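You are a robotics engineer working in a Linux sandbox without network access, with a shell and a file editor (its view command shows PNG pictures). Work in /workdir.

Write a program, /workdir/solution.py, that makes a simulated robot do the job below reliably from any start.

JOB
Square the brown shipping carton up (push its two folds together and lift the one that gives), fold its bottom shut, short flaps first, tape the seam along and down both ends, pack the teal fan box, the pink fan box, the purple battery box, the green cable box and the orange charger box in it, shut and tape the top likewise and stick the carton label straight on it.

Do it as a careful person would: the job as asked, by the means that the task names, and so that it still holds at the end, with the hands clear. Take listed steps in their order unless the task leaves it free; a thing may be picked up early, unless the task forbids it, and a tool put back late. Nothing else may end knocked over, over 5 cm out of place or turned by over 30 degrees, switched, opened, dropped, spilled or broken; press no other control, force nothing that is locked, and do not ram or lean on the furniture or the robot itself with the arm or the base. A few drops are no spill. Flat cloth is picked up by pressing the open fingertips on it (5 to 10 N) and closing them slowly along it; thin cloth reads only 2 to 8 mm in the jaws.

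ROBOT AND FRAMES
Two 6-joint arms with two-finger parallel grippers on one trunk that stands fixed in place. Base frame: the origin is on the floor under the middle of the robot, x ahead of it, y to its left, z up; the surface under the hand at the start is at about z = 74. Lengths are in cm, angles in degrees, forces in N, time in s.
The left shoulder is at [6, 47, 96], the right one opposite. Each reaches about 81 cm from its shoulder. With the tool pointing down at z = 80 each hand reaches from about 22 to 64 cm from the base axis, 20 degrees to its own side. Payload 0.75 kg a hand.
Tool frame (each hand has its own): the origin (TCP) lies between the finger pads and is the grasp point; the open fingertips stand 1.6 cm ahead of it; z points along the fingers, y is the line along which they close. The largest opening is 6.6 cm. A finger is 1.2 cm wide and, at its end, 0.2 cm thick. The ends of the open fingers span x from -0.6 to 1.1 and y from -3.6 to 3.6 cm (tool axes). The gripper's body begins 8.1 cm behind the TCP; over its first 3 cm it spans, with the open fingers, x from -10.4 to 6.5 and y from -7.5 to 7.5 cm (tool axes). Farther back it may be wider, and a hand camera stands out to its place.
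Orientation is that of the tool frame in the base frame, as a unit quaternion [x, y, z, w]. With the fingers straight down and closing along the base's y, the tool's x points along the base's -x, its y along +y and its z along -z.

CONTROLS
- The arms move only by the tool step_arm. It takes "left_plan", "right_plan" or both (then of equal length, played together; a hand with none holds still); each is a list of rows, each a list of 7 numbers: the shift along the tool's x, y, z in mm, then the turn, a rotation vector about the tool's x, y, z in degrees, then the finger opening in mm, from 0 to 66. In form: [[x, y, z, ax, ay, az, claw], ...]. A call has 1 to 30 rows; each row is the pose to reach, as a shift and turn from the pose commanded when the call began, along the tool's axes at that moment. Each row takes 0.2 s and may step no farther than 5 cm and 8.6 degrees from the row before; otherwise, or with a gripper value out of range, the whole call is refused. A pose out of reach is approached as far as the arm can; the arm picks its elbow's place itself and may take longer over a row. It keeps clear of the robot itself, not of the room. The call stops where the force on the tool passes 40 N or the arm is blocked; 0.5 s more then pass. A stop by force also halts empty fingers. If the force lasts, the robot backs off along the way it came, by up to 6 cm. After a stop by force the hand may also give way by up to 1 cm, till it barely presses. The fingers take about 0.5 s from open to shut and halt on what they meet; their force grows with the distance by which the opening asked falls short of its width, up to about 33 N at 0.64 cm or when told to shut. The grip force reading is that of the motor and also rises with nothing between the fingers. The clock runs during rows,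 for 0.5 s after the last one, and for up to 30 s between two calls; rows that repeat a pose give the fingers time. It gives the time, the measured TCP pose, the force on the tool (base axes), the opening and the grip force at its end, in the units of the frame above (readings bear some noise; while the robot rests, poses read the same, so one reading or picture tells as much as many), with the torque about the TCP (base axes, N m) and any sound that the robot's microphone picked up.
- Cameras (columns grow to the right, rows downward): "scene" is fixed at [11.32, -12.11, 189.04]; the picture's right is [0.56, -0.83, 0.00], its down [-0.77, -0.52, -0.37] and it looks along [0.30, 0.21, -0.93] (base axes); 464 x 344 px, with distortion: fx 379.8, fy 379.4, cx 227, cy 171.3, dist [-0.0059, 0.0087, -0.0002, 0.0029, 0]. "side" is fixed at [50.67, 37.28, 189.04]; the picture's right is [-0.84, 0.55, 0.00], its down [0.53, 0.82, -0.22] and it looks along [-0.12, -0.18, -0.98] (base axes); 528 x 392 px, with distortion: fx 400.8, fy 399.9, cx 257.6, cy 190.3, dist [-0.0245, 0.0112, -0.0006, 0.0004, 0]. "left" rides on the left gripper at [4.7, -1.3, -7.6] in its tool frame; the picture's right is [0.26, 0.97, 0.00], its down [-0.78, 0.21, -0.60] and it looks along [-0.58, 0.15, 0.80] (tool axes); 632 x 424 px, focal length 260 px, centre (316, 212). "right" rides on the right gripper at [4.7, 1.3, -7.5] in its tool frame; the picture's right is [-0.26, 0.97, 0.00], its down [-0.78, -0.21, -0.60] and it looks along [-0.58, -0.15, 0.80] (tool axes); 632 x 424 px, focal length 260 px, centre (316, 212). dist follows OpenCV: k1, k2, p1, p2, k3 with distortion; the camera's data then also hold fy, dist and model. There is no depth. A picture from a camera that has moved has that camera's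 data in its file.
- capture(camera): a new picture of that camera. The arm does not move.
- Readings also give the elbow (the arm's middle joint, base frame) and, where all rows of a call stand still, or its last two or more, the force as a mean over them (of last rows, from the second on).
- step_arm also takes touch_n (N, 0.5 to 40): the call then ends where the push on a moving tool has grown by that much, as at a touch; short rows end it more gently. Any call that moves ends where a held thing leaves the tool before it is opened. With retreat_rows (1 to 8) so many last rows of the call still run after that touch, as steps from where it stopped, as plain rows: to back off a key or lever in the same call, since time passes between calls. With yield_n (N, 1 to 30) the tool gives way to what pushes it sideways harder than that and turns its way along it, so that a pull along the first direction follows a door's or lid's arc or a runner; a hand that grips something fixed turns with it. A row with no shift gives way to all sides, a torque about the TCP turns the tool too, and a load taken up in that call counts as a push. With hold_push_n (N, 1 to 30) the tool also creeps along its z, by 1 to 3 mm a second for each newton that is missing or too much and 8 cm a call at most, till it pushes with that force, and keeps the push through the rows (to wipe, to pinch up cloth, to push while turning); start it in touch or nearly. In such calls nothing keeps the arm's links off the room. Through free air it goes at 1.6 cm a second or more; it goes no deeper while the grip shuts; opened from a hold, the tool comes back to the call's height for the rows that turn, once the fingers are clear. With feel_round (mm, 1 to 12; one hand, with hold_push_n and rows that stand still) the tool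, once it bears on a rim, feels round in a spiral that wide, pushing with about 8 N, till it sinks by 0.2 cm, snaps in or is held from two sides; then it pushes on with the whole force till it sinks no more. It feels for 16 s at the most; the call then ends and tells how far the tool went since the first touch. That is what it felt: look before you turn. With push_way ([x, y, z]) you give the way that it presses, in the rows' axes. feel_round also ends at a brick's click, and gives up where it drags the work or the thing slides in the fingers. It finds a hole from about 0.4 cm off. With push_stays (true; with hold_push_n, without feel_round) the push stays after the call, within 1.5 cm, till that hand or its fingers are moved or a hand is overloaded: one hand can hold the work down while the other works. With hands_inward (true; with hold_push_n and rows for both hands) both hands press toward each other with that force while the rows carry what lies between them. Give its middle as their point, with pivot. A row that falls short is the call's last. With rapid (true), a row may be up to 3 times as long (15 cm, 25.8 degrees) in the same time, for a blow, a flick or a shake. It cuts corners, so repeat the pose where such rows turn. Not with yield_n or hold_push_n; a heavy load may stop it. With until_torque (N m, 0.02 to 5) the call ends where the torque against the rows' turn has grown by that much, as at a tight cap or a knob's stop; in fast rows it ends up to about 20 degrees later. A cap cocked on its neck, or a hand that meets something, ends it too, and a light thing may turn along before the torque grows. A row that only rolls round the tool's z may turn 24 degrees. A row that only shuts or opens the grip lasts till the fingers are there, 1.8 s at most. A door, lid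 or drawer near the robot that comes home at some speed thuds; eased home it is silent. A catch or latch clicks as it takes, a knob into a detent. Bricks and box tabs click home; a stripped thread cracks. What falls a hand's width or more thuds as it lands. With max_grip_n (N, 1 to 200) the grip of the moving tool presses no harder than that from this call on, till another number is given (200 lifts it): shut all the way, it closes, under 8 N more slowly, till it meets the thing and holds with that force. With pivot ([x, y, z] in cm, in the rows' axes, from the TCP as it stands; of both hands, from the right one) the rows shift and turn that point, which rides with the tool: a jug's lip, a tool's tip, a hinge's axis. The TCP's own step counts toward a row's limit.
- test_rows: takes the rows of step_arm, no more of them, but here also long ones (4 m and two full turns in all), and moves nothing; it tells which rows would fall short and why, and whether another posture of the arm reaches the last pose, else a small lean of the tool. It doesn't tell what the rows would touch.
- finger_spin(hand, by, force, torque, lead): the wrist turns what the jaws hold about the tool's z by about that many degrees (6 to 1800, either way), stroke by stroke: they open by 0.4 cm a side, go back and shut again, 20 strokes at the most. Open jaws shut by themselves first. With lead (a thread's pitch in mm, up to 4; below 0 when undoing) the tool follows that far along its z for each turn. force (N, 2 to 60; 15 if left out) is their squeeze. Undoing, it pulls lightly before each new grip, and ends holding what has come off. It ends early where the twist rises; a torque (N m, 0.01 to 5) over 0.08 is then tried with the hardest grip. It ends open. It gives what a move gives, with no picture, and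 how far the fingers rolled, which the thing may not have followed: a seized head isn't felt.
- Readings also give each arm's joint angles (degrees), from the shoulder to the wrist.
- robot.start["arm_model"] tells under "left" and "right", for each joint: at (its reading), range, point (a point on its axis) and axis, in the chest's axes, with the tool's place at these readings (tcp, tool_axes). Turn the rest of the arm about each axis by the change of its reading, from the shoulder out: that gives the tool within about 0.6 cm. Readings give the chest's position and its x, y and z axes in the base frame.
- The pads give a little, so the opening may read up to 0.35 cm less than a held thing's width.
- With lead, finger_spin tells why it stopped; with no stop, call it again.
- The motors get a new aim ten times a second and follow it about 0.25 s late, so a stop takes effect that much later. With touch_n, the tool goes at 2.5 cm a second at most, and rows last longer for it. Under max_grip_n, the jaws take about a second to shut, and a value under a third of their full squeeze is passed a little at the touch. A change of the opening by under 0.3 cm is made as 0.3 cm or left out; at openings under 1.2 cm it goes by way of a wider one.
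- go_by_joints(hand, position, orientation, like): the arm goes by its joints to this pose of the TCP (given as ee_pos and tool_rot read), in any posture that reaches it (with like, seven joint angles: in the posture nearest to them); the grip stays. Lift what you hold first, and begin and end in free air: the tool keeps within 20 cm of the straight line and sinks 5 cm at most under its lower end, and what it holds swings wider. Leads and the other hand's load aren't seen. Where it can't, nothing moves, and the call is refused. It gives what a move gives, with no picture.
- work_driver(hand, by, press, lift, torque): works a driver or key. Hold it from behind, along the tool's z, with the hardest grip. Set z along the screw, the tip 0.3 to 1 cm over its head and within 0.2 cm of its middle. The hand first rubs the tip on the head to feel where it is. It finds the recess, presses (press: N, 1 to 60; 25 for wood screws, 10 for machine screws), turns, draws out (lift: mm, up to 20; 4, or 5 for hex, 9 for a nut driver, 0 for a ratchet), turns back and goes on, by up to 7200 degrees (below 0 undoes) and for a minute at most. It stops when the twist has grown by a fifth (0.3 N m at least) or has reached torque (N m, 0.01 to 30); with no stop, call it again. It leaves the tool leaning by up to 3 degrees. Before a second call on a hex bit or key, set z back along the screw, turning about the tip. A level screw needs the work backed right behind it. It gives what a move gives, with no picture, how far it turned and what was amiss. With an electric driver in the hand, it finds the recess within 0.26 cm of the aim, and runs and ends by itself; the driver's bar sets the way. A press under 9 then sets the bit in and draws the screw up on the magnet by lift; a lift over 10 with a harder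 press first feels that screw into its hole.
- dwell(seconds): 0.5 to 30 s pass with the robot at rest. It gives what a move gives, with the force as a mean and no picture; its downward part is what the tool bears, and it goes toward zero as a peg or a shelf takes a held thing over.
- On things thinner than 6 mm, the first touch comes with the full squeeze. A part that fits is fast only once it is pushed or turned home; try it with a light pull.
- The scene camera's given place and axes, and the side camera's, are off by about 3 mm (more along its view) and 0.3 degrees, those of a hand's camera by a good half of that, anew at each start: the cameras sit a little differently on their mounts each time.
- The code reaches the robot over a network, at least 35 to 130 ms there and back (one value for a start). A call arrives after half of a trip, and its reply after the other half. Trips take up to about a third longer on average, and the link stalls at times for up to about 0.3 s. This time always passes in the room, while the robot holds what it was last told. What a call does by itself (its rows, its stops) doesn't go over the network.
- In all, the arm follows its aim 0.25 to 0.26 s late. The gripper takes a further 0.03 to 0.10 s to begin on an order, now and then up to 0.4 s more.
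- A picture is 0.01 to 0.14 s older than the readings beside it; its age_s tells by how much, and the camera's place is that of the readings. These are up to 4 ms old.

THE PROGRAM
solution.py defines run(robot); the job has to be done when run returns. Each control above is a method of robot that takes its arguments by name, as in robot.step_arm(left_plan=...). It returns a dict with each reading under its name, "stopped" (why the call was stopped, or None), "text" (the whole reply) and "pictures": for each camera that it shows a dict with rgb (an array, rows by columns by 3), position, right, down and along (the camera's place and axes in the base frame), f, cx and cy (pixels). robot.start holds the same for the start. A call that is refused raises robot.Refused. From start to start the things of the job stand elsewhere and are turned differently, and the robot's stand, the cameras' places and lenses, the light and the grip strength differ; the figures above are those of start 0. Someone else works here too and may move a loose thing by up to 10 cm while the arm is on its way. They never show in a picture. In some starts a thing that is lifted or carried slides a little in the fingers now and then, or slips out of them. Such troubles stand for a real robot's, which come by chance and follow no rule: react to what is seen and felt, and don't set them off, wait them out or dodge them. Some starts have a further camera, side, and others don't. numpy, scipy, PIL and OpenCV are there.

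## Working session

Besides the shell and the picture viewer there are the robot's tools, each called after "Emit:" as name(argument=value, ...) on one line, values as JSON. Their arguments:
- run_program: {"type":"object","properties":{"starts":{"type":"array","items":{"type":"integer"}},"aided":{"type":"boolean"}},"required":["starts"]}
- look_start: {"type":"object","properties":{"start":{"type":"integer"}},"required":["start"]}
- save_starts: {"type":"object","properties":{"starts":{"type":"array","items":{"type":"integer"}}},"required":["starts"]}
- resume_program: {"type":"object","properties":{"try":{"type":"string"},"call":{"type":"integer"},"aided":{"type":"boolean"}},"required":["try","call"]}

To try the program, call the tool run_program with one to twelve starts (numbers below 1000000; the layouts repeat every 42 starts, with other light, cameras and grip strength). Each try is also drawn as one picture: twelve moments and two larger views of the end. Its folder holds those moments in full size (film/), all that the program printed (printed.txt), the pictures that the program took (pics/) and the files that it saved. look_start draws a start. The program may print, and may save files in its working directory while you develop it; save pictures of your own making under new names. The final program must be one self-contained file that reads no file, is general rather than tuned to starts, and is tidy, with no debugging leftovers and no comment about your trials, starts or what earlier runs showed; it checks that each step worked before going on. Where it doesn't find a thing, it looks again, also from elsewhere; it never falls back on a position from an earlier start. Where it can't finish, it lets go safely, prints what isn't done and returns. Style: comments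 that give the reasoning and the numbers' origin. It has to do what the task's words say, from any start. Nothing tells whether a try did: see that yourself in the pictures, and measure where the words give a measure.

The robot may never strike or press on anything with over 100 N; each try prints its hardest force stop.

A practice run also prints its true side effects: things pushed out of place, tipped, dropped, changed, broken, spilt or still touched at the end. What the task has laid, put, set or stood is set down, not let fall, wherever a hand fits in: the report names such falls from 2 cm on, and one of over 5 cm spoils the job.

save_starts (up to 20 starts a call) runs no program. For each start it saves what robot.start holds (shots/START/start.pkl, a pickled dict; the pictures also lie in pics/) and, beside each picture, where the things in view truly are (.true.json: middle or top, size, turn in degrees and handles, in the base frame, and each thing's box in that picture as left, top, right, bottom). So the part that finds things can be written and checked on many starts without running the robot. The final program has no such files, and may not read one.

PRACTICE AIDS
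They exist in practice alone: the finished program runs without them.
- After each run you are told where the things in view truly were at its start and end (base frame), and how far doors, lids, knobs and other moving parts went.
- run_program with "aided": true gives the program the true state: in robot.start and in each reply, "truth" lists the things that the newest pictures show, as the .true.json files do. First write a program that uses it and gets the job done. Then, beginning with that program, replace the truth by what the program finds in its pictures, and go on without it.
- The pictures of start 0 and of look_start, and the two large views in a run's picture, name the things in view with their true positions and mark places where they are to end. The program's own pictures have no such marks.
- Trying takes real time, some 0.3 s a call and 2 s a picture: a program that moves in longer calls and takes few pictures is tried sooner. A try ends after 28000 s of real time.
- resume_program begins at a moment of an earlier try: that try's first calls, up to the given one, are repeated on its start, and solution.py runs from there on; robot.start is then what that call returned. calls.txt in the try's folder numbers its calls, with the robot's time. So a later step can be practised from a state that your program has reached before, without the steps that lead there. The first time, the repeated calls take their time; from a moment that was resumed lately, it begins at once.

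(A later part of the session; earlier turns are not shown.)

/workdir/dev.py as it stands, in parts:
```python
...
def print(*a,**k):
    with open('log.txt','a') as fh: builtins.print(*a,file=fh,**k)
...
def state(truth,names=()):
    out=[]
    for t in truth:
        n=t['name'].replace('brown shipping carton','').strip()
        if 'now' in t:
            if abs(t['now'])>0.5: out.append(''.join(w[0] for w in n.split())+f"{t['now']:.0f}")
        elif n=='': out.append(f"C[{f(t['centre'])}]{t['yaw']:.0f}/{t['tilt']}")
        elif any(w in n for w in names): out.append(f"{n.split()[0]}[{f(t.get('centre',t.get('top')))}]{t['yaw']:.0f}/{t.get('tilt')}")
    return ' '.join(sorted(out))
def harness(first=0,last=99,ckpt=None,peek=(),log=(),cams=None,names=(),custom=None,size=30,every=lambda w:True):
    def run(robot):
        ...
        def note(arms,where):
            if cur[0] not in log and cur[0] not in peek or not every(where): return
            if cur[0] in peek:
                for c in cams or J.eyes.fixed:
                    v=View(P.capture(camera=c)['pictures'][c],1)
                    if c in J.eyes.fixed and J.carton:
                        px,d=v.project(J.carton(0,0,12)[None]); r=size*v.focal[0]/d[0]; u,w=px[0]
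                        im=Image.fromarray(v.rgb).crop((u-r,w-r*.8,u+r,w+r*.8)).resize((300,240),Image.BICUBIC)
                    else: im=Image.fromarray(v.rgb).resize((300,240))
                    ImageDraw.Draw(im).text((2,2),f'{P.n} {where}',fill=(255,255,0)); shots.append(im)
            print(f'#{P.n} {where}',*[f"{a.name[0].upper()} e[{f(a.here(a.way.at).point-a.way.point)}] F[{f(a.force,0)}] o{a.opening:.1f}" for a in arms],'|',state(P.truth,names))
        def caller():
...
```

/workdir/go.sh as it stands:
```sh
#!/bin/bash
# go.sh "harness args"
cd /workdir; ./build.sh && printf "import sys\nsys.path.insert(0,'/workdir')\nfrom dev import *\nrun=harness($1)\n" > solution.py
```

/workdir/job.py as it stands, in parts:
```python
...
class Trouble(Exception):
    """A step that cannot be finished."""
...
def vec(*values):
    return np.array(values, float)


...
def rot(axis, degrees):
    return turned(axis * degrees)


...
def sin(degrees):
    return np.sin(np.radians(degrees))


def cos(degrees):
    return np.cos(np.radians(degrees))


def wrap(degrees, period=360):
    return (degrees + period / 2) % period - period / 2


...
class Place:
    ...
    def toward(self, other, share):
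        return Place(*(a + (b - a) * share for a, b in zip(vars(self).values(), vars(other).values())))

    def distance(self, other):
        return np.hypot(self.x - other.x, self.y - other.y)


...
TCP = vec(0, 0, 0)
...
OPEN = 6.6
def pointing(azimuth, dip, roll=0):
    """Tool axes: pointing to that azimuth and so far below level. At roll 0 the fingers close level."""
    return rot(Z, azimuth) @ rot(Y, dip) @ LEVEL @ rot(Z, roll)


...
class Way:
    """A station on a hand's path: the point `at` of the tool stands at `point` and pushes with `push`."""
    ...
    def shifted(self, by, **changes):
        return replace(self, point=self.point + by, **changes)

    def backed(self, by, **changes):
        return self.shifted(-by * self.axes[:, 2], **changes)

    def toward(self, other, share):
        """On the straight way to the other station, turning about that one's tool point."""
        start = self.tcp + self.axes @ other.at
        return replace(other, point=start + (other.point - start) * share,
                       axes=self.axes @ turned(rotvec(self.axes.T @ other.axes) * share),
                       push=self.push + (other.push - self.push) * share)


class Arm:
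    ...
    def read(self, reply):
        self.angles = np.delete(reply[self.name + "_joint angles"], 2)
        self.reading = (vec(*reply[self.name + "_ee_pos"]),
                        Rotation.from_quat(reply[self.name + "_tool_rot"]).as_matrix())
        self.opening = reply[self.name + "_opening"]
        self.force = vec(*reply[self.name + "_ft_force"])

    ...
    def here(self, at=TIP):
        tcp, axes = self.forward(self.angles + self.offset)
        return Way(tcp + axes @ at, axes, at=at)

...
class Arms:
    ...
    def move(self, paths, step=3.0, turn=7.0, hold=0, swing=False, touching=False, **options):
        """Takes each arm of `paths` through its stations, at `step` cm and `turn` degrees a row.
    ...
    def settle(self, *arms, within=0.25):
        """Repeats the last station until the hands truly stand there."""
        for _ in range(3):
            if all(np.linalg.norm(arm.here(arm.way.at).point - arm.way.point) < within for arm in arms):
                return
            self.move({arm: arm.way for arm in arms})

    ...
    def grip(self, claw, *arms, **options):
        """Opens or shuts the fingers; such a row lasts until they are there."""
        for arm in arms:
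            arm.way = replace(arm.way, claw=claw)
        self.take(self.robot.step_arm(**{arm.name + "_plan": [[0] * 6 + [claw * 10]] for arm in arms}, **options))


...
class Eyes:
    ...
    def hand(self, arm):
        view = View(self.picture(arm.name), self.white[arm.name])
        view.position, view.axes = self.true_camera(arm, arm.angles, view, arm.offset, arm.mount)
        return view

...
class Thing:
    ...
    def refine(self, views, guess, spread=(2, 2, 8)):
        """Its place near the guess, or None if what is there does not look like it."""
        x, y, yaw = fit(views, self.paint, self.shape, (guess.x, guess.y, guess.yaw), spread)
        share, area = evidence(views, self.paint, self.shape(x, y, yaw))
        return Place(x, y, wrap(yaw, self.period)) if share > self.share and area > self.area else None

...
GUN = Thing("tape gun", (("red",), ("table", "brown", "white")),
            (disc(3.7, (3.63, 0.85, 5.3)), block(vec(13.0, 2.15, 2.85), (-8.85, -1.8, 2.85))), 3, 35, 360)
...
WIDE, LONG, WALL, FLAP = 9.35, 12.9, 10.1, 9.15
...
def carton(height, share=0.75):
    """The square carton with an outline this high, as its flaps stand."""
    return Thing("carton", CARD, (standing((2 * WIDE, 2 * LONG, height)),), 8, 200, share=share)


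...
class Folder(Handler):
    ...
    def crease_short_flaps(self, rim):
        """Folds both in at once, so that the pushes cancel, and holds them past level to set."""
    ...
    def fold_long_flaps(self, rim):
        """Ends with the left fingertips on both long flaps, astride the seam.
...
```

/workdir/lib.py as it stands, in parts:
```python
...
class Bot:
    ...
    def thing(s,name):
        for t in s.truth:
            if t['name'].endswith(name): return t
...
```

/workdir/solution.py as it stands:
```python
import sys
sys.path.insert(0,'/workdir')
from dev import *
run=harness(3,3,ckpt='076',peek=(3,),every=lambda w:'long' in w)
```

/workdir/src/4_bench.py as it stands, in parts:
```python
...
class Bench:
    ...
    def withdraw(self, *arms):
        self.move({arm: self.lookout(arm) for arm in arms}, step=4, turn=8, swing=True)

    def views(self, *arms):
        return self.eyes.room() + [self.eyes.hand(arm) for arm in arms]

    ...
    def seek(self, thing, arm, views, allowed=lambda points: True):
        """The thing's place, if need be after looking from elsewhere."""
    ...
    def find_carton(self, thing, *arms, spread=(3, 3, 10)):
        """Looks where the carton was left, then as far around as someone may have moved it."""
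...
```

```bash
cd /workdir; sed -n '1,21p;199,223p;276,310p' exp.py; grep -l "gun_push" runs/*/solution.py | tr '\n' ' '
```

```text
from lib import *
def gun_pose(roller,phi,head=90,ug=-8.5):
    """tool pose for the in-line gun: roller centre, handle elevation phi, nose heading head"""
    f=rot(Z,head)@X; c,s=np.cos(np.radians(phi)),np.sin(np.radians(phi))
    u=f*c-Z*s; v=f*s+Z*c
    return np.array(roller,float)-(14.1-ug)*u+3.2*v, frame(u,y=v)
def take_gun(b,g=None):
    b.move(right=[([28,-26,106],DOWN,66),([31,-30,92],DOWN,66)])
    if g is None: b.shot('side'); g=b.thing('gun')
    G=rot(Z,g['yaw']); c=np.array(g['centre']); c[2]=0
    R=G@DOWN
    p=c+G@vec(-8.5,-1.8,76.9)
    b.move(right=(p+vec(0,0,8),R,56))
    b.move(right=(p,R,56),step=1.2)
    b.grip('right',0)
    L=23.5
    def arc(a): return p+G@vec(L-L*np.cos(np.radians(a)),0,L*np.sin(np.radians(a)))
    b.play({'right':[(arc(a),R,0) for a in np.linspace(0,50,11)[1:]]+[(arc(50),G@rot(Y,-t)@DOWN,0) for t in np.linspace(0,40,9)[1:]]})
    b.shot('side','right',name='inline'); b.show('gun')
    b.move(right=(arc(50)+vec(0,0,10),R),turn=5)
    b.shot('side','right',name='up'); b.show('gun')
def gun_push(b,roller,phi,F,head=90,h='right'):
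    p,R=gun_pose(roller,phi,head)
    return (*loaded(h,p,R,np.array(F,float),b.q(h),np.array(roller,float)),0)
def roller_of(b,h='right',ug=-8.5):
    p,R=b.pose(h); return p+(14.1-ug)*R[:,2]-3.2*R[:,1]
def true_gun(b):
    g=b.thing('gun')
    if not g: return None
    c=np.array(g['centre']); d=c-np.array(g['handles'][0])
    hd=np.degrees(np.arctan2(d[1],d[0])); hd=g['yaw']
    f=rot(Z,hd)@X
    phi=-np.degrees(np.arctan2(d[2],d@f))+10.95
    cs,sn=np.cos(np.radians(phi)),np.sin(np.radians(phi))
    return c+14.1*(f*cs-Z*sn)-5*(f*sn+Z*cs),phi,hd
def gun_note(b):
    t=true_gun(b); pc,Rc=b.cmd['right']; R=b.pose('right')[1]
    print('  roller cmd',pc+22.6*Rc[:,2]-3.2*Rc[:,1],'read',roller_of(b),f'{np.degrees(np.arcsin(-R[2,2])):.0f}','true',t and (t[0],round(float(t[1]),1),t[2]))
def put_gun(b,g):
    G=rot(Z,g['yaw']); c=np.array(g['centre']); c[2]=0
    R=G@DOWN; p=c+G@vec(-8.5,-1.8,76.9); L=23.5
    arc=lambda a:p+G@vec(L-L*np.cos(np.radians(a)),0,L*np.sin(np.radians(a)))
    b.move(right=[(vec(33,-30,112),DOWN),(arc(50)+Z*9,R),(arc(50)+Z*2,G@rot(Y,-40)@DOWN)],turn=6)
    b.play({'right':[(arc(50),G@rot(Y,-t)@DOWN,0) for t in np.linspace(40,0,9)]+[(arc(a),R,0) for a in np.linspace(50,0,11)[1:]]+[(p-Z*0.6,R,0)]*2})
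    b.grip('right',56)
    b.move(right=(p+Z*12,R))
def carton(b):
    b.shot('side'); T={t['name'].replace('brown shipping carton','').strip():t for t in b.truth}
    if 'inside' not in T: b.shot('scene'); T={t['name'].replace('brown shipping carton','').strip():t for t in b.truth}
    t=T['inside']; return vec(*t['top'][:2],0),t['yaw']+90
def stroke(b,c,az,half,top,to,az2,f=7):
    """az: the azimuth of the left hand's wall"""
    like={h:b.q(h) for h in SIDE}
    def pose(h,cc,a,out,up=0,f=0):
        N=-SIDE[h]*rot(Z,a)@X
        tip=vec(cc[0],cc[1],top-3+up)+N*(half+out)
        R=aim(np.degrees(np.arctan2(-N[1],-N[0])),58)
        p=tip-1.7*R[:,2]
        if f: p,R=loaded(h,p,R,-N*f,like[h],tip)
        return p,R,66
    b.move(**{h:[pose(h,c,90+(az-90)*0.6,2,6.5),pose(h,c,az,3,4.5),pose(h,c,az,3)] for h in SIDE},step=2.5)
    b.move(**{h:[pose(h,c,az,0,0,f)]+[pose(h,c+(to-c)*k,az+(az2-az)*k,0,0,f) for k in np.linspace(0,1,13)[1:]] for h in SIDE},step=1.3)
    b.move(**{h:[pose(h,to,az2,1.5),pose(h,to,az2,2,4),pose(h,to,90+(az2-90)*0.6,1,6.5)] for h in SIDE},step=2.5)
def lay_over(b,c,yaw,to,peek):
    g=vec(-5,0,0.6)
    def pose(h,cc,yw,z,th,out=0,f=0):
        C=rot(Z,yw); N=-SIDE[h]*C@Y
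        R=C@rot(X,-SIDE[h]*6)@rot(Y,th+10)@aim(90*SIDE[h],0)
        tip=vec(cc[0],cc[1],z)+C@rot(Y,th)@g+N*(12.9+out); p=tip-1.6*R[:,2]
        if f: p,R=loaded(h,p,R,-N*f,like[h],tip)
        return p,R,66
    swing(b,**{h:(ik(h,*pose(h,c,yaw,96,0,4)[:2])[0],66) for h in SIDE})
    b.move(**{h:[pose(h,c,yaw,87.4,0,3)] for h in SIDE},step=2.5)
    like={h:b.q(h) for h in SIDE}
    b.move(**{h:pose(h,c,yaw,87.6,0,-0.3,10) for h in SIDE},step=0.8,hold=1); peek('f0')
    b.move(**{h:pose(h,c,yaw,91,0,-0.3,10) for h in SIDE},step=1.2); peek('f1')
    zc=lambda a:74+14.05*np.cos(np.radians(a))+9.35*np.sin(np.radians(a))+3
    b.move(**{h:[pose(h,c+(to-c)*min(1,a/40),yaw*(1-a/90),zc(a),a,-0.3,10) for a in np.linspace(0,90,16)[1:]] for h in SIDE},step=2,turn=7); peek('f2')
    b.move(**{h:pose(h,to,0,82.3,90,-0.3,10) for h in SIDE},step=1,hold=1); peek('f3')
    b.move(**{h:pose(h,to,0,83,90,3) for h in SIDE},step=1.2)
    b.move(**{h:pose(h,to,0,98,90,6) for h in SIDE}); peek('f4')
runs/049_start13/solution.py runs/050_start13/solution.py 
```

```bash
cd /workdir; cat runs/050_start13/solution.py; cut -c1-220 runs/050_start13/printed.txt | tail -50; ls runs | sed -n '40,62p' | tr '\n' ' '
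```

```text
import sys
sys.path.insert(0,'/workdir')
from exp import *
def run(robot):
    b=Bot(robot); b.quiet=False
    def peek(n,cams=('scene',)):
        b.shot(*cams,name=n); gun_note(b)
    x=31.3
    G=lambda y,z,phi,fy=0,fz=0:gun_push(b,vec(x,y,z),phi,[0,fy,fz])
    b.move(right=G(-2,93.5,45,0,-8),step=0.8,hold=1); peek('a')
    b.move(right=G(-7,93.5,45,-4,-8),step=1); peek('b')
    b.move(right=G(-13,93.5,40,-4,-8),step=1); peek('c')
    b.move(right=G(-15,93.5,35,-4,-6),step=1); peek('d')
    b.move(right=G(-17,93.5,30,-4,-3),step=1); peek('e')
    b.move(right=G(-17,91,30,0,-3),step=1); peek('f')
    b.move(right=G(-15,91,30,6,-3),step=1); peek('g')
    b.move(right=G(-15,86,30,6,-3),step=1); peek('h')
    b.move(right=G(-15,86,48,6,-3),step=1.5,turn=4); peek('i')
    b.move(right=G(-15.5,86,65,6,-3),step=1.5,turn=4); peek('j')
    b.move(right=G(-17,85,65,0,-3),step=1.5,turn=4); peek('k')
    b.move(right=G(-23,85,65),step=1.5,turn=4); peek('l',('side','scene','right')); b.flaps()
#1  R p[31.3 -16.7 111.8] e[-0.1 -0.4 1.7] r[3 -2 -0] F[1 -2 8] op 2.2/33
    {'heard': 'rip'}
  roller cmd [31.22 -3.58 91.18] read [31.78 -3.14 93.48] 45 true (array([32.06, -1.22, 94.55]), 40.5, 88.0)
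#3  R p[31.4 -21.7 111.3] e[-0.4 0.4 1.4] r[3 -2 0] F[3 3 7] op 2.3/32
    {'heard': 'rip'}
  roller cmd [31.8  -9.88 90.57] read [31.81 -8.48 92.68] 46 true (array([32.17, -5.82, 94.43]), 39.1, 88.0)
#5  R p[31.4 -29.4 109.7] e[-0.1 0.3 1.0] r[2 -1 0] F[2 2 4] op 2.3/33
    {'heard': 'rip, rip'}
  roller cmd [ 31.36 -15.89  90.51] read [ 31.67 -14.81  92.08] 42 true (array([ 32.47, -11.76,  94.51]), 33.7, 87.0)
#7  R p[31.1 -33.1 108.1] e[-0.2 -0.2 0.4] r[1 -1 0] F[0 0 0] op 2.3/33
    {'heard': 'rip'}
  roller cmd [ 31.19 -17.23  91.01] read [ 31.41 -17.19  91.7 ] 38 true (array([ 32.52, -14.13,  94.66]), 28.6, 87.0)
#9  R p[31.0 -36.2 106.7] e[-0.3 -0.4 -0.0] r[0 -1 0] F[1 -0 -3] op 2.2/33
  roller cmd [ 31.27 -18.38  91.94] read [ 31.17 -18.81  91.93] 32 true (array([ 32.23, -17.74,  92.8 ]), 30.7, 88.0)
#11  R p[30.9 -35.7 104.6] e[-0.3 -0.5 -0.0] r[0 -1 0] F[-0 -1 -2] op 2.2/33
  roller cmd [ 30.99 -17.51  90.15] read [ 30.88 -17.98  90.17] 31 true (array([ 32.14, -16.98,  90.93]), 29.9, 88.0)
#13  R p[31.1 -33.7 104.7] e[0.1 -1.3 -0.3] r[-0 -0 -1] F[3 -8 -2] op 2.3/33
    {'heard': 'rip'}
  roller cmd [ 30.59 -14.3   91.14] read [ 31.11 -15.65  90.72] 30 true (array([ 32.06, -15.96,  89.91]), 33.8, 89.0)
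#15  R p[31.1 -33.6 100.1] e[0.1 -1.2 0.0] r[-0 -1 -1] F[0 -11 2] op 2.3/33
    {'heard': 'rip'}
  roller cmd [ 30.57 -14.32  86.13] read [ 31.3  -15.62  86.02] 30 true (array([ 32.41, -16.01,  85.27]), 34.0, 88.0)
#17  R p[31.5 -29.0 104.5] e[0.6 -2.1 -0.6] r[-1 -1 -2] F[1 -14 -1] op 2.3/33
  roller cmd [ 30.51 -13.68  86.51] read [ 31.78 -16.05  85.75] 47 true (array([ 32.08, -16.88,  84.74]), 51.7, 89.0)
#19  R p[31.9 -23.8 108.7] e[1.2 -2.8 0.6] r[-0 -3 -3] F[-3 -20 10] op 2.3/33
  roller cmd [ 30.23 -13.58  86.48] read [ 32.86 -16.59  87.03] 63 true (array([ 32.22, -18.47,  85.84]), 69.2, 87.0)
#21  R p[31.6 -24.9 107.0] e[0.3 -1.0 0.5] r[0 -1 -1] F[1 -4 3] op 2.3/33
  roller cmd [ 31.19 -17.46  84.56] read [ 32.18 -18.34  85.1 ] 65 true (array([ 31.8 , -20.13,  84.04]), 70.6, 90.0)
#23  R p[31.4 -30.0 106.5] e[0.1 -0.4 -0.3] r[0 -0 -0] F[5 3 -3] op 2.3/33
    {'heard': 'snap'}
  roller cmd [ 31.3 -23.   85. ] read [ 31.55 -23.32  84.72] 65 true (array([ 31.39, -24.82,  83.74]), 69.8, 92.0)
    T C [22.8, -0.4, 88.1] -92/90 bbf 90.2 btf 3.7 bw 90.7 fbf 90.2 lbf 90.0 rbf 90.0 rw 89.3
044_start13 045_start13 046_start13 047_start13 048_start13 049_start13 050_start13 051_start13 052_start13 053_start13 054_start13 055_start13 056_start13 057_start13 058_start13 059_start13 060_start13 061_start0 061_start13 061_start5 062_start0 062_start13 063_start0 
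```

View /workdir/runs/050_start13/film.png

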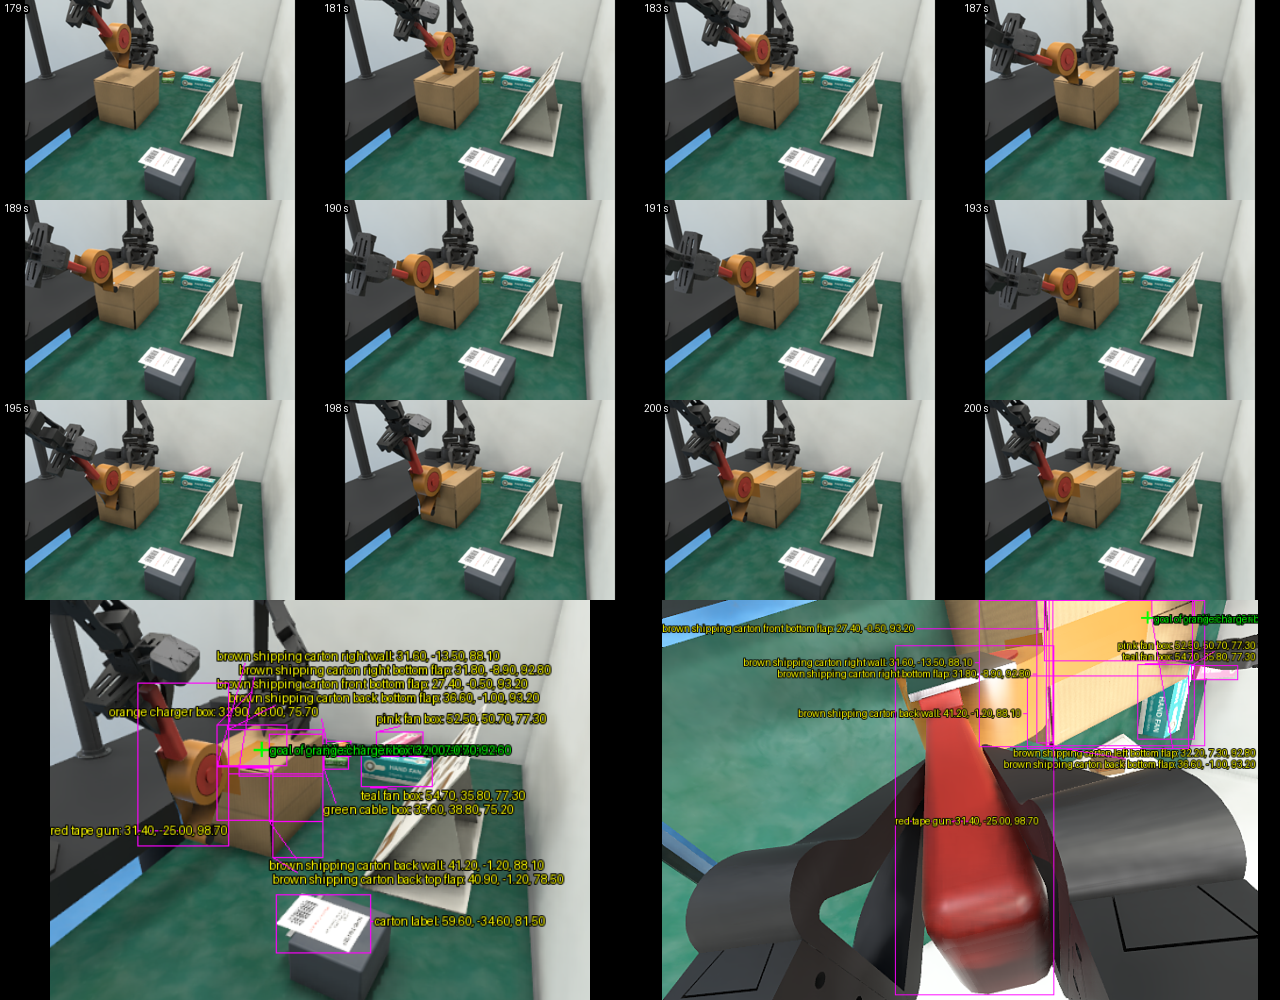

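```bash
cd /workdir; ls runs/071_start13/pics | head -30; ls tmp | head -80; ls pics
```

```text
000_left.json
000_left.png
000_right.json
000_right.png
000_scene.json
000_scene.png
000_side.json
000_side.png
005_left.json
005_left.png
006_right.json
006_right.png
008_left.json
008_left.png
009_right.json
009_right.png
011_left.json
011_left.png
012_right.json
012_right.png
015_left.json
015_left.png
016_right.json
016_right.png
018_left.json
018_left.png
019_right.json
019_right.png
022_scene.json
022_scene.png
ba.py
ba2.py
calA.pkl
cal_prog.py
calfit.py
cls.py
colours.py
db.py
design.py
design2.py
dry
fl.py
hues.py
lay.py
layouts.pkl
m1.png
m2.png
mont.py
pal.py
plate.py
rg.py
room.py
rp.py
scene.png
side.png
stiff.py
stiff2.py
summ.py
t1.py
t2.py
t3.py
t4.py
t5.py
tr0.pkl
tr13.pkl
tr5.pkl
```

```bash
cd /workdir; python3 - <<'E'
from PIL import Image
import glob
fs=['005_left','008_left','011_left','018_right']
W=Image.new('RGB',(1264,848))
for i,f in enumerate(fs): W.paste(Image.open(f'runs/071_start13/pics/{f}.png'),(i%2*632,i//2*424))
W.save('tmp/m1.png')
E
```

```text
Traceback (most recent call last):
  File "<stdin>", line 5, in <module>
FileNotFoundError: [Errno 2] No such file or directory: 'runs/071_start13/pics/018_right.png'
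```

View /workdir/tmp/m1.png

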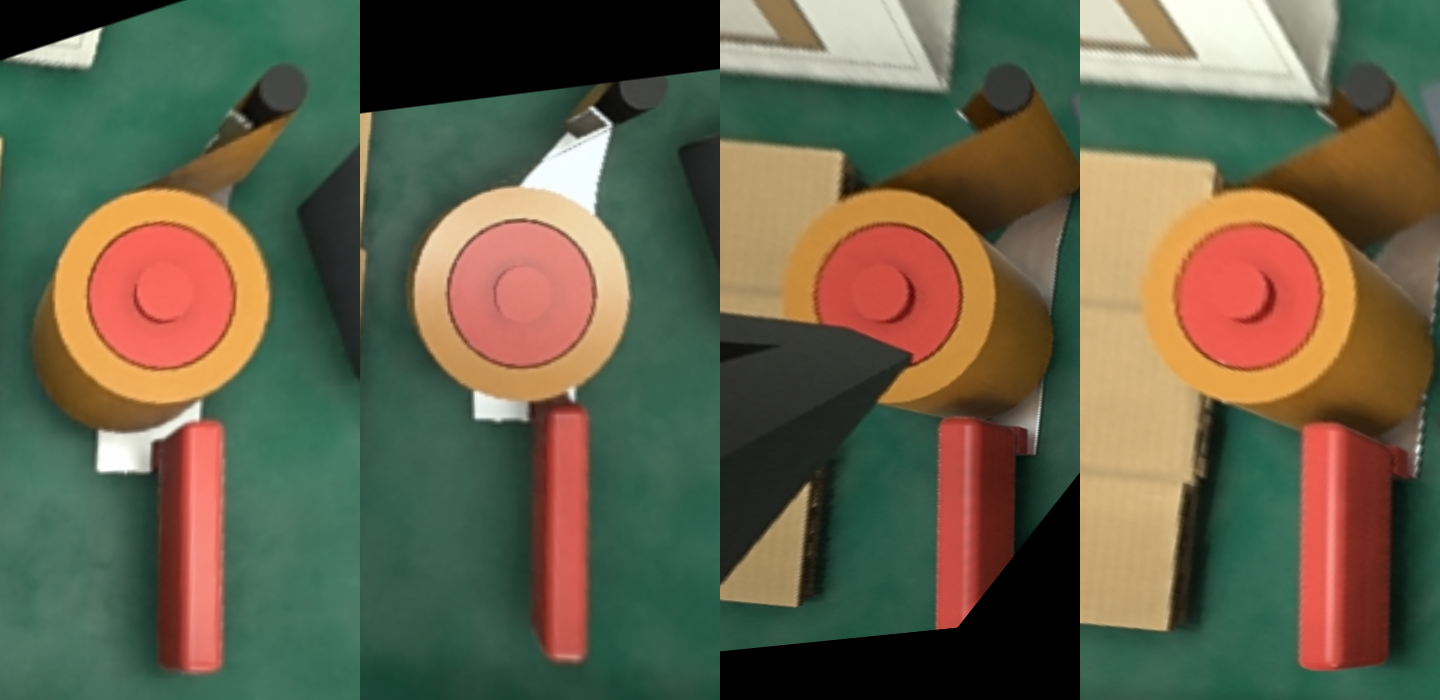

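```bash
cd /workdir; python3 - <<'E'
from PIL import Image
import glob
fs=['008_left','009_right']
W=Image.new('RGB',(1896,636))
for i,f in enumerate(fs): W.paste(Image.open(f'runs/071_start13/pics/{f}.png').resize((948,636),Image.BICUBIC),(i%2*948,0))
W.save('tmp/m2.png')
E
grep -il "leaflet\|sheet" runs/0[0-2]*/solution.py | head; ls runs/00*/ -d
```

```text
runs/004_start0/
runs/006_start0/
runs/007_start0/
runs/008_start0/
runs/009_start0/
```

View /workdir/tmp/m2.png

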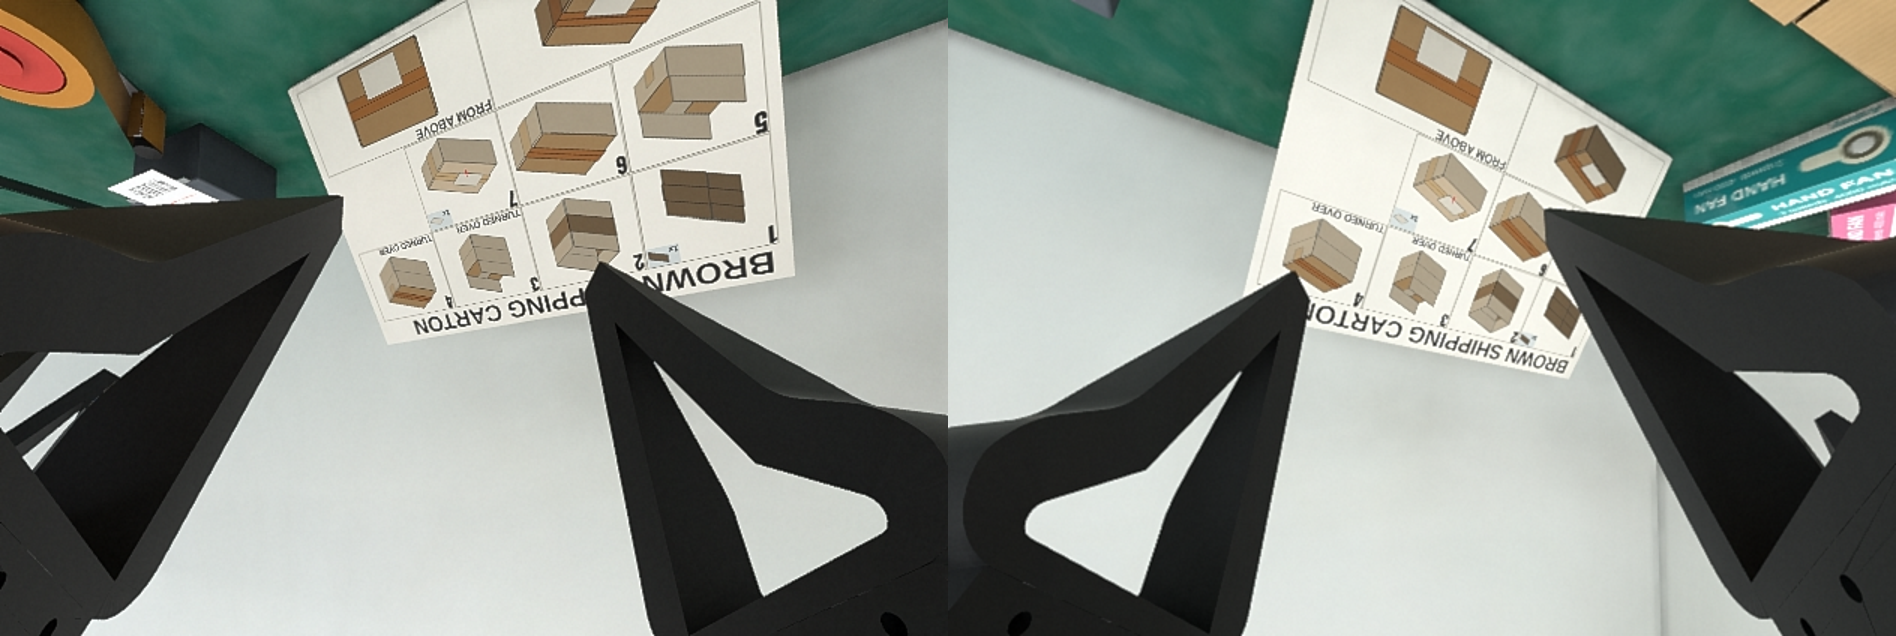

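```bash
cd /workdir; python3 - <<'E'
import cv2,numpy as np
im=cv2.imread('runs/071_start13/pics/009_right.png')
# carton corners in montage px (x-948)/1.5
src=np.float32([[1400-948,6],[1491-948,36],[1468-948,135],[1376-948,93]])/1.5
dst=np.float32([[258,187],[0,187],[0,0],[258,0]])*2+60
H=cv2.getPerspectiveTransform(src,dst)
a=cv2.warpPerspective(im,H,(640,500),flags=cv2.INTER_CUBIC)
b=cv2.resize(im[70:150,390:470][::-1,::-1],(500,500),interpolation=cv2.INTER_CUBIC)
im2=cv2.imread('runs/071_start13/pics/008_left.png')
c=cv2.resize(im2[50:140,270:420][::-1,::-1],(833,500),interpolation=cv2.INTER_CUBIC)
cv2.imwrite('tmp/m2.png',np.hstack([a,b,c]))
E
python3 - <<'E'
import json,glob
T=json.load(open(glob.glob('/workdir/shots/13/pics/*side.true.json')[0]))
for t in (T if isinstance(T,list) else T.get('things',T)):
    if 'label' in t['name'] or 'gun' in t['name'] or 'inside' in t['name'] or 'orange' in t['name']: print(t)
E
```

```text
{'name': 'brown shipping carton inside', 'top': [27.3, 21.0, 83.3], 'size': [23.8, 16.8], 'yaw': -85.0}
{'name': 'orange charger box', 'centre': [32.9, 48.0, 75.7], 'size': [7.0, 4.2, 3.4], 'yaw': -128.0, 'tilt': 0, 'foot_top_z': [74.0, 77.4], 'box': [141, 163, 160, 187]}
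{'name': 'carton label', 'centre': [59.6, -34.6, 81.5], 'size': [7.6, 11.4, 0.0], 'yaw': -96.0, 'tilt': 0, 'foot_top_z': [81.4, 81.6], 'box': [398, 287, 459, 337]}
```

View /workdir/tmp/m2.png

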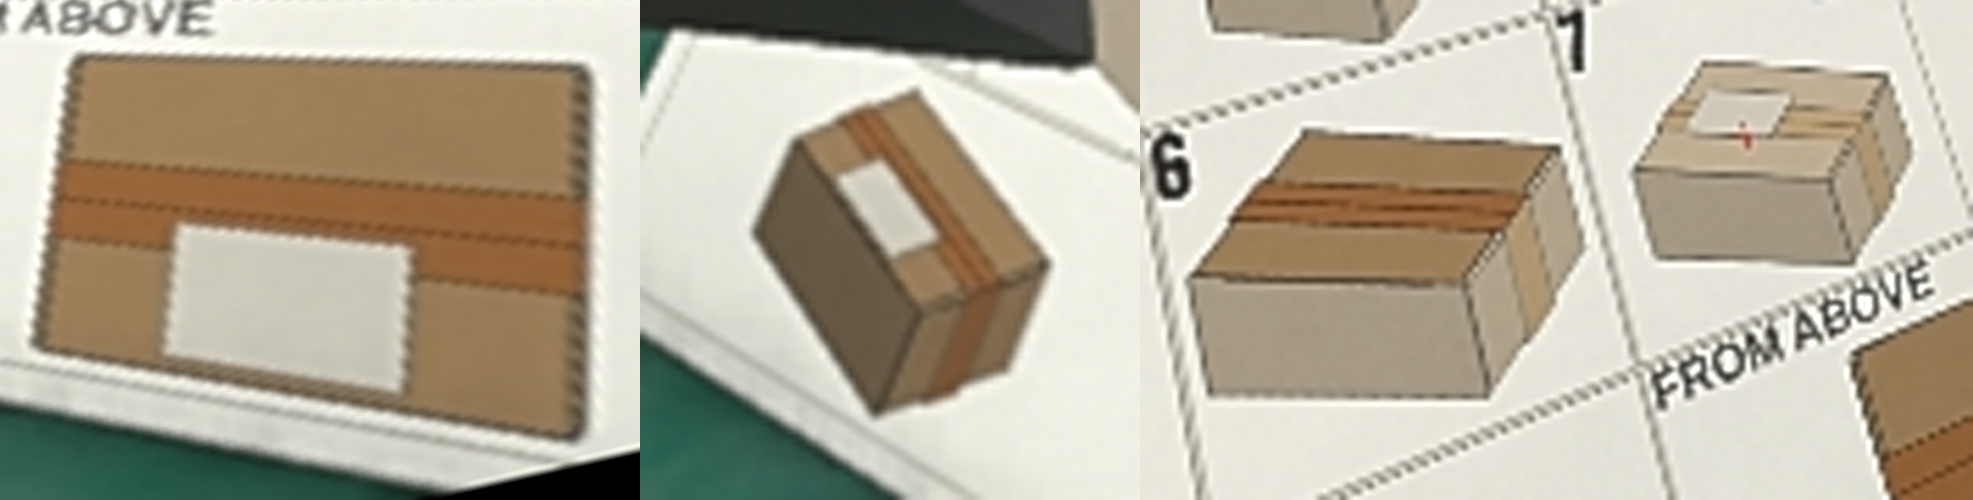

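```bash
cd /workdir; for r in 053 054 055 056 057 058; do echo "=== $r"; sed -n '4,40p' runs/${r}*/solution.py; grep -E "^ +T |heard" runs/${r}*/printed.txt | cut -c1-130 | tail -8; done
```

```text
=== 053
def run(robot):
    b=Bot(robot); b.quiet=False
    def peek(n,cams=('scene',)):
        b.shot(*cams,name=n); t=true_gun(b)
        if t: print('   true',t[0],round(t[1],1),t[2],'read',roller_of(b))
    G=lambda y,z,phi:(*gun_pose(vec(31.5,y,z),phi),0)
    b.move(right=[G(-9.5,99,20),G(-9.5,98,-3)],turn=5)
    for i,phi in enumerate((-3,2,7,12,18)):
        b.quiet=True
        b.move(right=G(-9.5,97,phi),turn=5); b.quiet=False
        b.move(right=[G(-9.5,90.5,phi),G(-11.5,90.5,phi)],step=1); peek(f'a{i}')
        if 'heard' in b.last: break
=== 054
def run(robot):
    b=Bot(robot); b.quiet=False
    def peek(n,cams=('scene',)):
        b.shot(*cams,name=n); t=true_gun(b)
        if t: print('   true',t[0],round(t[1],1),t[2],'read',roller_of(b))
    G=lambda y,z,phi:(*gun_pose(vec(30,y,z),phi),0)
    b.move(right=[G(-8.5,99,20),G(-8.5,98,3)],turn=5)
    for i,phi in enumerate((3,10,18,26,34)):
        b.quiet=True
        b.move(right=G(-8.5,97,phi),turn=5); b.quiet=False
        k=phi/12
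        b.move(right=[G(-8.5-k,88+k/2,phi),G(-12-k,88+k/2,phi)],step=1); hd='heard' in b.last; peek(f'a{i}')
        if hd: break
    {'heard': 'rip, rip'}
=== 055
def run(robot):
    b=Bot(robot); b.quiet=False
    def peek(n,cams=('scene','side')):
        b.shot(*cams,name=n); b.flaps()
    p,R=b.pose('left'); b.move(left=(p+vec(0,8,8),R),right=[gun_pose(vec(31,-30,92),65)])
    put_gun(b,{'yaw':11,'centre':[39.1,-28.4,76.9]}); peek('g'); b.show('gun')
    c,yaw=(vec(32,-0.7,0),-2)
    to=vec(34,5,0)
    turn(b,c,yaw,54,90,to,80-yaw); peek('t1')
    c,yaw=(to,80) if is_dry(b) else carton(b); print(c,yaw)
    turn(b,c,yaw,-54,90,to,180-yaw); peek('t2')
    c,yaw=(to,180) if is_dry(b) else carton(b); print(c,yaw)
    yaw=(yaw+90)%180-90
    flip(b,c,yaw,vec(32,6,0),peek)
    T C [22.0, -0.2, 88.1] -91/90 bbf 90.2 bw 90.7 fbf 90.2 lbf 90.0 rbf 90.0 rw 89.3
    T red tape gun {'centre': [39.3, -28.8, 76.9], 'yaw': 6.0, 'tilt': 0, 'foot_top_z': [74.0, 79.8], 'handles': [[30.2, -31.6, 76
    T C [32.7, -4.6, 88.1] -9/90 bbf 90.2 bw 92.2 fbf 90.2 lbf 89.9 lw 87.8 rbf 90.0 rw 87.8
=== 056
def run(robot):
    b=Bot(robot); b.quiet=False
    def peek(n,cams=('scene','side')):
        b.shot(*cams,name=n); b.flaps()
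    to=vec(34,4,0)
    c,yaw=(vec(31.2,-0.4,0),-1)
    b.move(right=(vec(31,-25,102),DOWN))
    stroke(b,c,90+yaw,12.9,93.3,to,135)
    c,yaw=(to,45) if is_dry(b) else carton(b); print(c,yaw)
    stroke(b,c,yaw,9.35,93.3,to,135)
    c,yaw=(to,135) if is_dry(b) else carton(b); print(c,yaw)
    stroke(b,c,yaw%180-90,12.9,93.3,to,90)
    c,yaw=(to,180) if is_dry(b) else carton(b); print(c,yaw); b.flaps()
    yaw=(yaw+90)%180-90
    flip(b,c,yaw,vec(32,6,0),peek)
    T bbf 90.1 bw 90.8 fbf 90.2 lbf 89.9 lw 89.2 rbf 89.9 rw 89.2
    T C [40.0, 4.1, 88.2] 91/90 bbf 90.1 fbf 90.2 lbf 89.9 lw 89.2 rbf 89.9 rw 89.2
    T C [40.0, 3.8, 88.4] 91/90 bbf 90.1 fbf 90.2 lbf 89.9 lw 89.2 rbf 89.9 rw 89.2
    T C [42.0, 5.3, 88.1] 95/90 bbf 90.1 fbf 90.1 lbf 89.9 lw 89.2 rbf 89.9 rw 89.2
    T C [45.2, 5.7, 87.7] 94/89 bbf 90.0 bw 90.8 lbf 89.9 ltf -0.1 lw 89.2 rbf 89.9 rtf 0.1 rw 89.2
    T C [45.6, 6.2, 88.1] 92/90 bbf 90.0 fbf 90.1 lbf 89.9 ltf -0.1 lw 89.2 rbf 89.9 rtf 0.1 rw 89.2
    T C [47.2, 6.2, 87.9] 92/90 bbf 90.0 bw 90.8 lbf 89.9 ltf -0.1 lw 89.2 rbf 89.8 rtf 0.1 rw 89.2
    T C [45.9, 6.2, 88.1] 92/90 bbf 90.0 fbf 90.1 lbf 89.8 ltf -0.1 lw 89.2 rbf 89.8 rtf 0.1 rw 89.2
=== 057
def run(robot):
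    b=Bot(robot); b.quiet=True
    def z(tag):
        c,yaw=carton(b); t=b.thing('shipping carton') or b.thing('back wall')
        print(tag,t['centre'],c,yaw,[b.pose(h)[0] for h in SIDE],[b.force(h) for h in SIDE]); return c
    def pose(h,c,zz,el,out,f=0,claw=66):
        N=-SIDE[h]*Y; R=aim(90*SIDE[h],el,180)
        tip=vec(c[0],c[1],zz)+N*(12.9+out); p=tip-1.7*R[:,2]
        if f: p,R=loaded(h,p,R,-N*f,b.q(h),tip)
        return p,R,claw
    c=vec(30.5,3.7,0)
    b.move(**{h:pose(h,c,86.5,35,0) for h in SIDE})
    b.move(**{h:pose(h,c,86.5,35,0) for h in SIDE},hold=6,hold_push_n=12,hands_inward=True,sync=True); z('inward')
    b.move(**{h:(b.cmd[h][0]+Z*4,) for h in SIDE},step=0.8,hold_push_n=12,hands_inward=True,sync=True); z('lift')
    b.dwell(2); z('later')
    for el,f,claw in ((35,20,66),(10,10,66),(10,10,0),(60,10,66)):
        b.move(**{h:pose(h,c,88,el,3,0,claw) for h in SIDE},step=1,hold=2); c=z('free')
        b.move(**{h:pose(h,c,87,el,-0.5,f,claw) for h in SIDE},step=1,hold=1)
        b.move(**{h:pose(h,c,91,el,-0.5,f,claw) for h in SIDE},step=1); z(f'el {el} f {f} claw {claw}')
        b.dwell(2); z('later')
        b.move(**{h:pose(h,c,87,el,-0.5,f,claw) for h in SIDE},step=1)
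=== 058
def run(robot):
    b=Bot(robot); b.quiet=True
    def z(tag=None):
        c,yaw=carton(b); t=b.thing('inside')
        if tag: print(tag,round(t['top'][2]-92.6,1),c[:2],yaw,[round(b.force(h)[1]) for h in SIDE])
        return c
    def pose(h,c,zz,el,out,f=0,claw=66,roll=180):
        N=-SIDE[h]*Y; R=aim(90*SIDE[h],el,roll)
        tip=vec(c[0],c[1],zz)+N*(12.9+out); p=tip-1.7*R[:,2]
        if f: p,R=loaded(h,p,R,-N*f,b.q(h),tip)
        return p,R,claw
    c=vec(30.5,3.7,0)
    for roll,tests in ((180,((18,8,66),(26,8,66),(35,4,66),(35,8,0))),(0,((10,8,66),(20,8,66),(30,8,66),(45,8,66),(45,8,0)))):
        if roll==0: swing(b,**{h:(ik(h,*pose(h,c,92,20,4,0,66,0)[:2])[0],66) for h in SIDE})
        for el,f,claw in tests:
            b.move(**{h:pose(h,c,88,el,3,0,claw,roll) for h in SIDE},step=1.5,hold=1); c=z()
            b.move(**{h:pose(h,c,87,el,-0.3,f,claw,roll) for h in SIDE},step=1,hold=1)
            b.move(**{h:pose(h,c,91,el,-0.3,f,claw,roll) for h in SIDE},step=1,hold=3); z(f'roll {roll} el {el} f {f} claw {claw}')
            b.move(**{h:pose(h,c,87,el,-0.3,f,claw,roll) for h in SIDE},step=1.5)
        b.move(**{h:pose(h,c,92,20,4,0,66,roll) for h in SIDE},step=1.5)
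```

```bash
cd /workdir; cat > src/7_tape.py <<'E'


# ---------------------------------------------------------------------------------------------
# Taping
# ---------------------------------------------------------------------------------------------

# In the gun's frame: where the handle is gripped, the roller's middle, and the centre of its 4.5 N.
HANDLE, ROLLER, GUN_CENTRE = vec(-8.5, -1.8, 2.9), vec(14.1, -5.0, 2.9), vec(2.5, 0.2, 2.9)
ROLLER_RADIUS, NOSE = 1.1, 23.5
IN_LINE = np.column_stack([Z, Y, -X])  # the gun's axes in the tool's, with the handle along the fingers


class Taper(Folder):

    def on_handle(self, raised=0.0, dip=90.0, claw=0.0):
        """The hand on the gun's handle, which is raised by so many degrees about the nose."""
        return Way(self.gun(*HANDLE + NOSE * vec(1 - cos(raised), 0, sin(raised))),
                   self.gun.axes @ pointing(0, dip), claw, at=TCP)

    def hanging(self, height):
        return self.on_handle().shifted(self.gun.axes @ vec(-2, 0, NOSE + height))

    def take_gun(self):
        """Takes the gun so that it points along the fingers; held crosswise it would twist out of them.

        With its nose left on the table, it turns between the pads as the handle is raised.
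        """
        right = self.right

        def hover(gun):
            self.gun = gun
            return self.on_handle(claw=5.6).shifted(11 * Z)

        for _ in range(3):
            self.approach(right, GUN, self.gun, hover, self.seek_gun)
            self.move({right: self.on_handle(claw=5.6)}, step=1.5)
            self.arms.grip(0, right)
            if 1.9 < right.opening < 2.5:
                self.move({right: [*(self.on_handle(a) for a in range(5, 51, 5)), self.on_handle(50, 50)]}, step=2, turn=5)
                right.load = 4.5, IN_LINE @ (GUN_CENTRE - HANDLE)
                self.move({right: [self.on_handle(50, 50).toward(self.hanging(4), 0.5).shifted(1.5 * Z), self.hanging(4)]},
                          step=1.5, turn=4)
                return
            self.arms.grip(5.6, right)
            self.move({right: hover(self.gun)})
        raise Trouble("the tape gun's handle cannot be gripped")

    def put_gun(self):
        right = self.right
        self.move({right: self.hanging(5)}, swing=True)
        self.move({right: self.on_handle(50, 50).shifted(2 * Z)}, step=1.5, turn=4, touching=True)
        right.load = None
        self.move({right: [self.on_handle(50, 50), *(self.on_handle(a) for a in range(50, -1, -5)),
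                           self.on_handle().shifted(-0.3 * Z)]}, step=2, turn=5, hold=1, touching=True)
        self.arms.grip(5.6, right)
        self.move({right: self.on_handle(claw=5.6).shifted(12 * Z)})

    def rolling(self, y, height, dip, along=0.0, down=0.0):
        """The gun's roller over the seam, its handle toward the right and raised by `dip`."""
        return Way(self.carton(0, y, height), self.carton.axes @ pointing(90, dip, 90), 0,
                   self.carton.axes @ vec(0, along, -down), IN_LINE @ (ROLLER - HANDLE))

    def lay_strip(self, top, start):
        """Rolls tape from `start` along the seam, over its right end and 7 cm down, and cuts it."""
        right, high, out = self.right, top + ROLLER_RADIUS, -LONG - ROLLER_RADIUS
        self.move({right: self.rolling(-20, max(high + 4, 18), 50)}, swing=True)
        self.move({right: self.rolling(start, high + 3, 45)})
        self.arms.settle(right)
        self.move({right: [self.rolling(start, high, 45), self.rolling(start, high - 0.8, 45, 0, 8)]}, step=0.8, hold=1)
        self.move({right: self.rolling(-5, high - 0.8, 45, -3, 8)}, step=1)
        self.move({right: [self.rolling(out, high - 0.8, 36, -3, 8), self.rolling(out - 2.5, high - 0.8, 30, -3, 3)]}, step=1)
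        self.move({right: [self.rolling(out - 2.5, top - 2, 30, 0, 3), self.rolling(out + 0.4, top - 2, 30, 6, 3)]}, step=1)
        self.move({right: self.rolling(out + 0.4, top - 7.3, 30, 6, 3)}, step=1)
        self.move({right: [self.rolling(out - 0.6, top - 7.3, 48, 4, 3), self.rolling(out - 2.2, top - 7, 65, 3, 3)]}, step=1.5, turn=4)
        self.move({right: [self.rolling(out - 4, top - 7.3, 65, 0, 3), self.rolling(out - 9, top - 7.3, 65)]}, step=1.5)
        self.move({right: self.rolling(out - 9, max(top - 7.3, 11), 70)})

    def turn_round(self, top):
        """Turns the carton by 180 degrees in three strokes, between open fingertips on opposite walls."""
        def on_wall(arm, place, wall, out, height=0.0, push=0.0, turn=0):
            azimuth = place.yaw + wall + (0 if arm is self.left else 180)
            normal = rot(Z, azimuth) @ X
            return Way(place(0, 0, top - 3 + height) + normal * ((LONG if wall % 180 else WIDE) + out),
                       pointing(azimuth + 180 + turn, 58), OPEN, -push * normal)

        def go(*stations, **how):
            self.move({arm: [on_wall(arm, place, wall, *rest) for place, *rest in stations] for arm in self.both}, **how)

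        for wall, yaw in ((90, 45), (0, 135), (-90, 180)):
            start, goal = self.carton, replace(self.spot, yaw=yaw)
            go((start, 2, 7), swing=True)
            go((start, 3, 4.5), (start, 2.5))
            go(*((start.toward(goal, share), 0, 0, 7) for share in np.linspace(0, 1, 10)), step=1.3)
            go((goal, 1.5), (goal, 2, 4), (goal, 2, 7))
            self.carton = replace(goal, yaw=wrap(yaw, 360) if yaw < 180 else 0)
            self.withdraw(*self.both)
            self.find_carton(carton(top), *self.both)
E
cat >> src/4_bench.py <<'E'

    def approach(self, arm, thing, place, hover, seek):
        """Hovers over the thing until a look from there finds it right under the hand."""
        for attempt in range(5):
            self.move({arm: hover(place)}, step=4, swing=True)
            self.arms.settle(arm)
            found = thing.refine([self.eyes.hand(arm)], place)
            print('approach', thing.name, place, found)
            if found and found.distance(place) < 1.5:
                hover(found)
                return found
            if found is None:
                self.withdraw(arm)
            place = found or seek(self.views(arm))
        raise Trouble(f"the {thing.name} is not found from near by")
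E
python3 - <<'E'
s=open('/workdir/src/9_run.py').read()
print(s)
open('/workdir/src/9_run.py','w').write('''

class Job(Taper):

    def shut_bottom(self):
        self.crease_short_flaps(19.05)
        self.fold_long_flaps(19.05)

    def first_strip(self):
        self.withdraw(self.right)
        self.find_carton(carton(19.4), self.right)
        self.take_gun()
        self.lay_strip(19.4, 2.5)
        self.put_gun()
        free = self.left.way.shifted(3 * Z, push=0 * Z)
        self.move({self.left: [free, free.backed(6)]})

    def turn(self):
        self.withdraw(*self.both)
        self.find_carton(carton(19.4), *self.both)
        self.turn_round(19.4)

    def steps(self):
        return [("finding the things", self.survey),
                ("squaring the carton", self.square),
                ("standing it bottom up", self.stand_on_head),
                ("folding the bottom shut", self.shut_bottom),
                ("taping", self.first_strip),
                ("turning", self.turn)]
''')
s=open('/workdir/dev.py').read()
s=s.replace("""        elif any(w in n for w in names)""","""        elif 'gun' in n and 'gun' in names and 'handles' in t:
            c=np.array(t['centre']); d=c-np.array(t['handles'][0]); h=rot(Z,t['yaw'])@X
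            phi=-np.degrees(np.arctan2(d[2],d@h))+10.95; cs,sn=cos(phi),sin(phi)
            out.append(f"gun[{f(c)}]{t['yaw']:.0f}/{t.get('tilt')} roller[{f(c+14.1*(h*cs-Z*sn)-5*(h*sn+Z*cs))}]{phi:.0f}")
        elif any(w in n for w in names)""")
s=s.replace("""e[{f(a.here(a.way.at).point-a.way.point)}] F""","""{'p['+f(a.here(a.way.at).point)+'] ' if a.load else ''}e[{f(a.here(a.way.at).point-a.way.point)}] F""")
open('/workdir/dev.py','w').write(s)
E
./go.sh "4,5,ckpt='081',peek=(4,),log=(5,),names=('gun',),cams=('scene','right')"; grep -c . runs/081_start13/calls.txt
```

```text
class Job(Folder):

    def shut_bottom(self):
        self.crease_short_flaps(19.05)
        self.fold_long_flaps(19.05)

    def steps(self):
        return [("finding the things", self.survey),
                ("squaring the carton", self.square),
                ("standing it bottom up", self.stand_on_head),
                ("folding the bottom shut", self.shut_bottom)]

112
```

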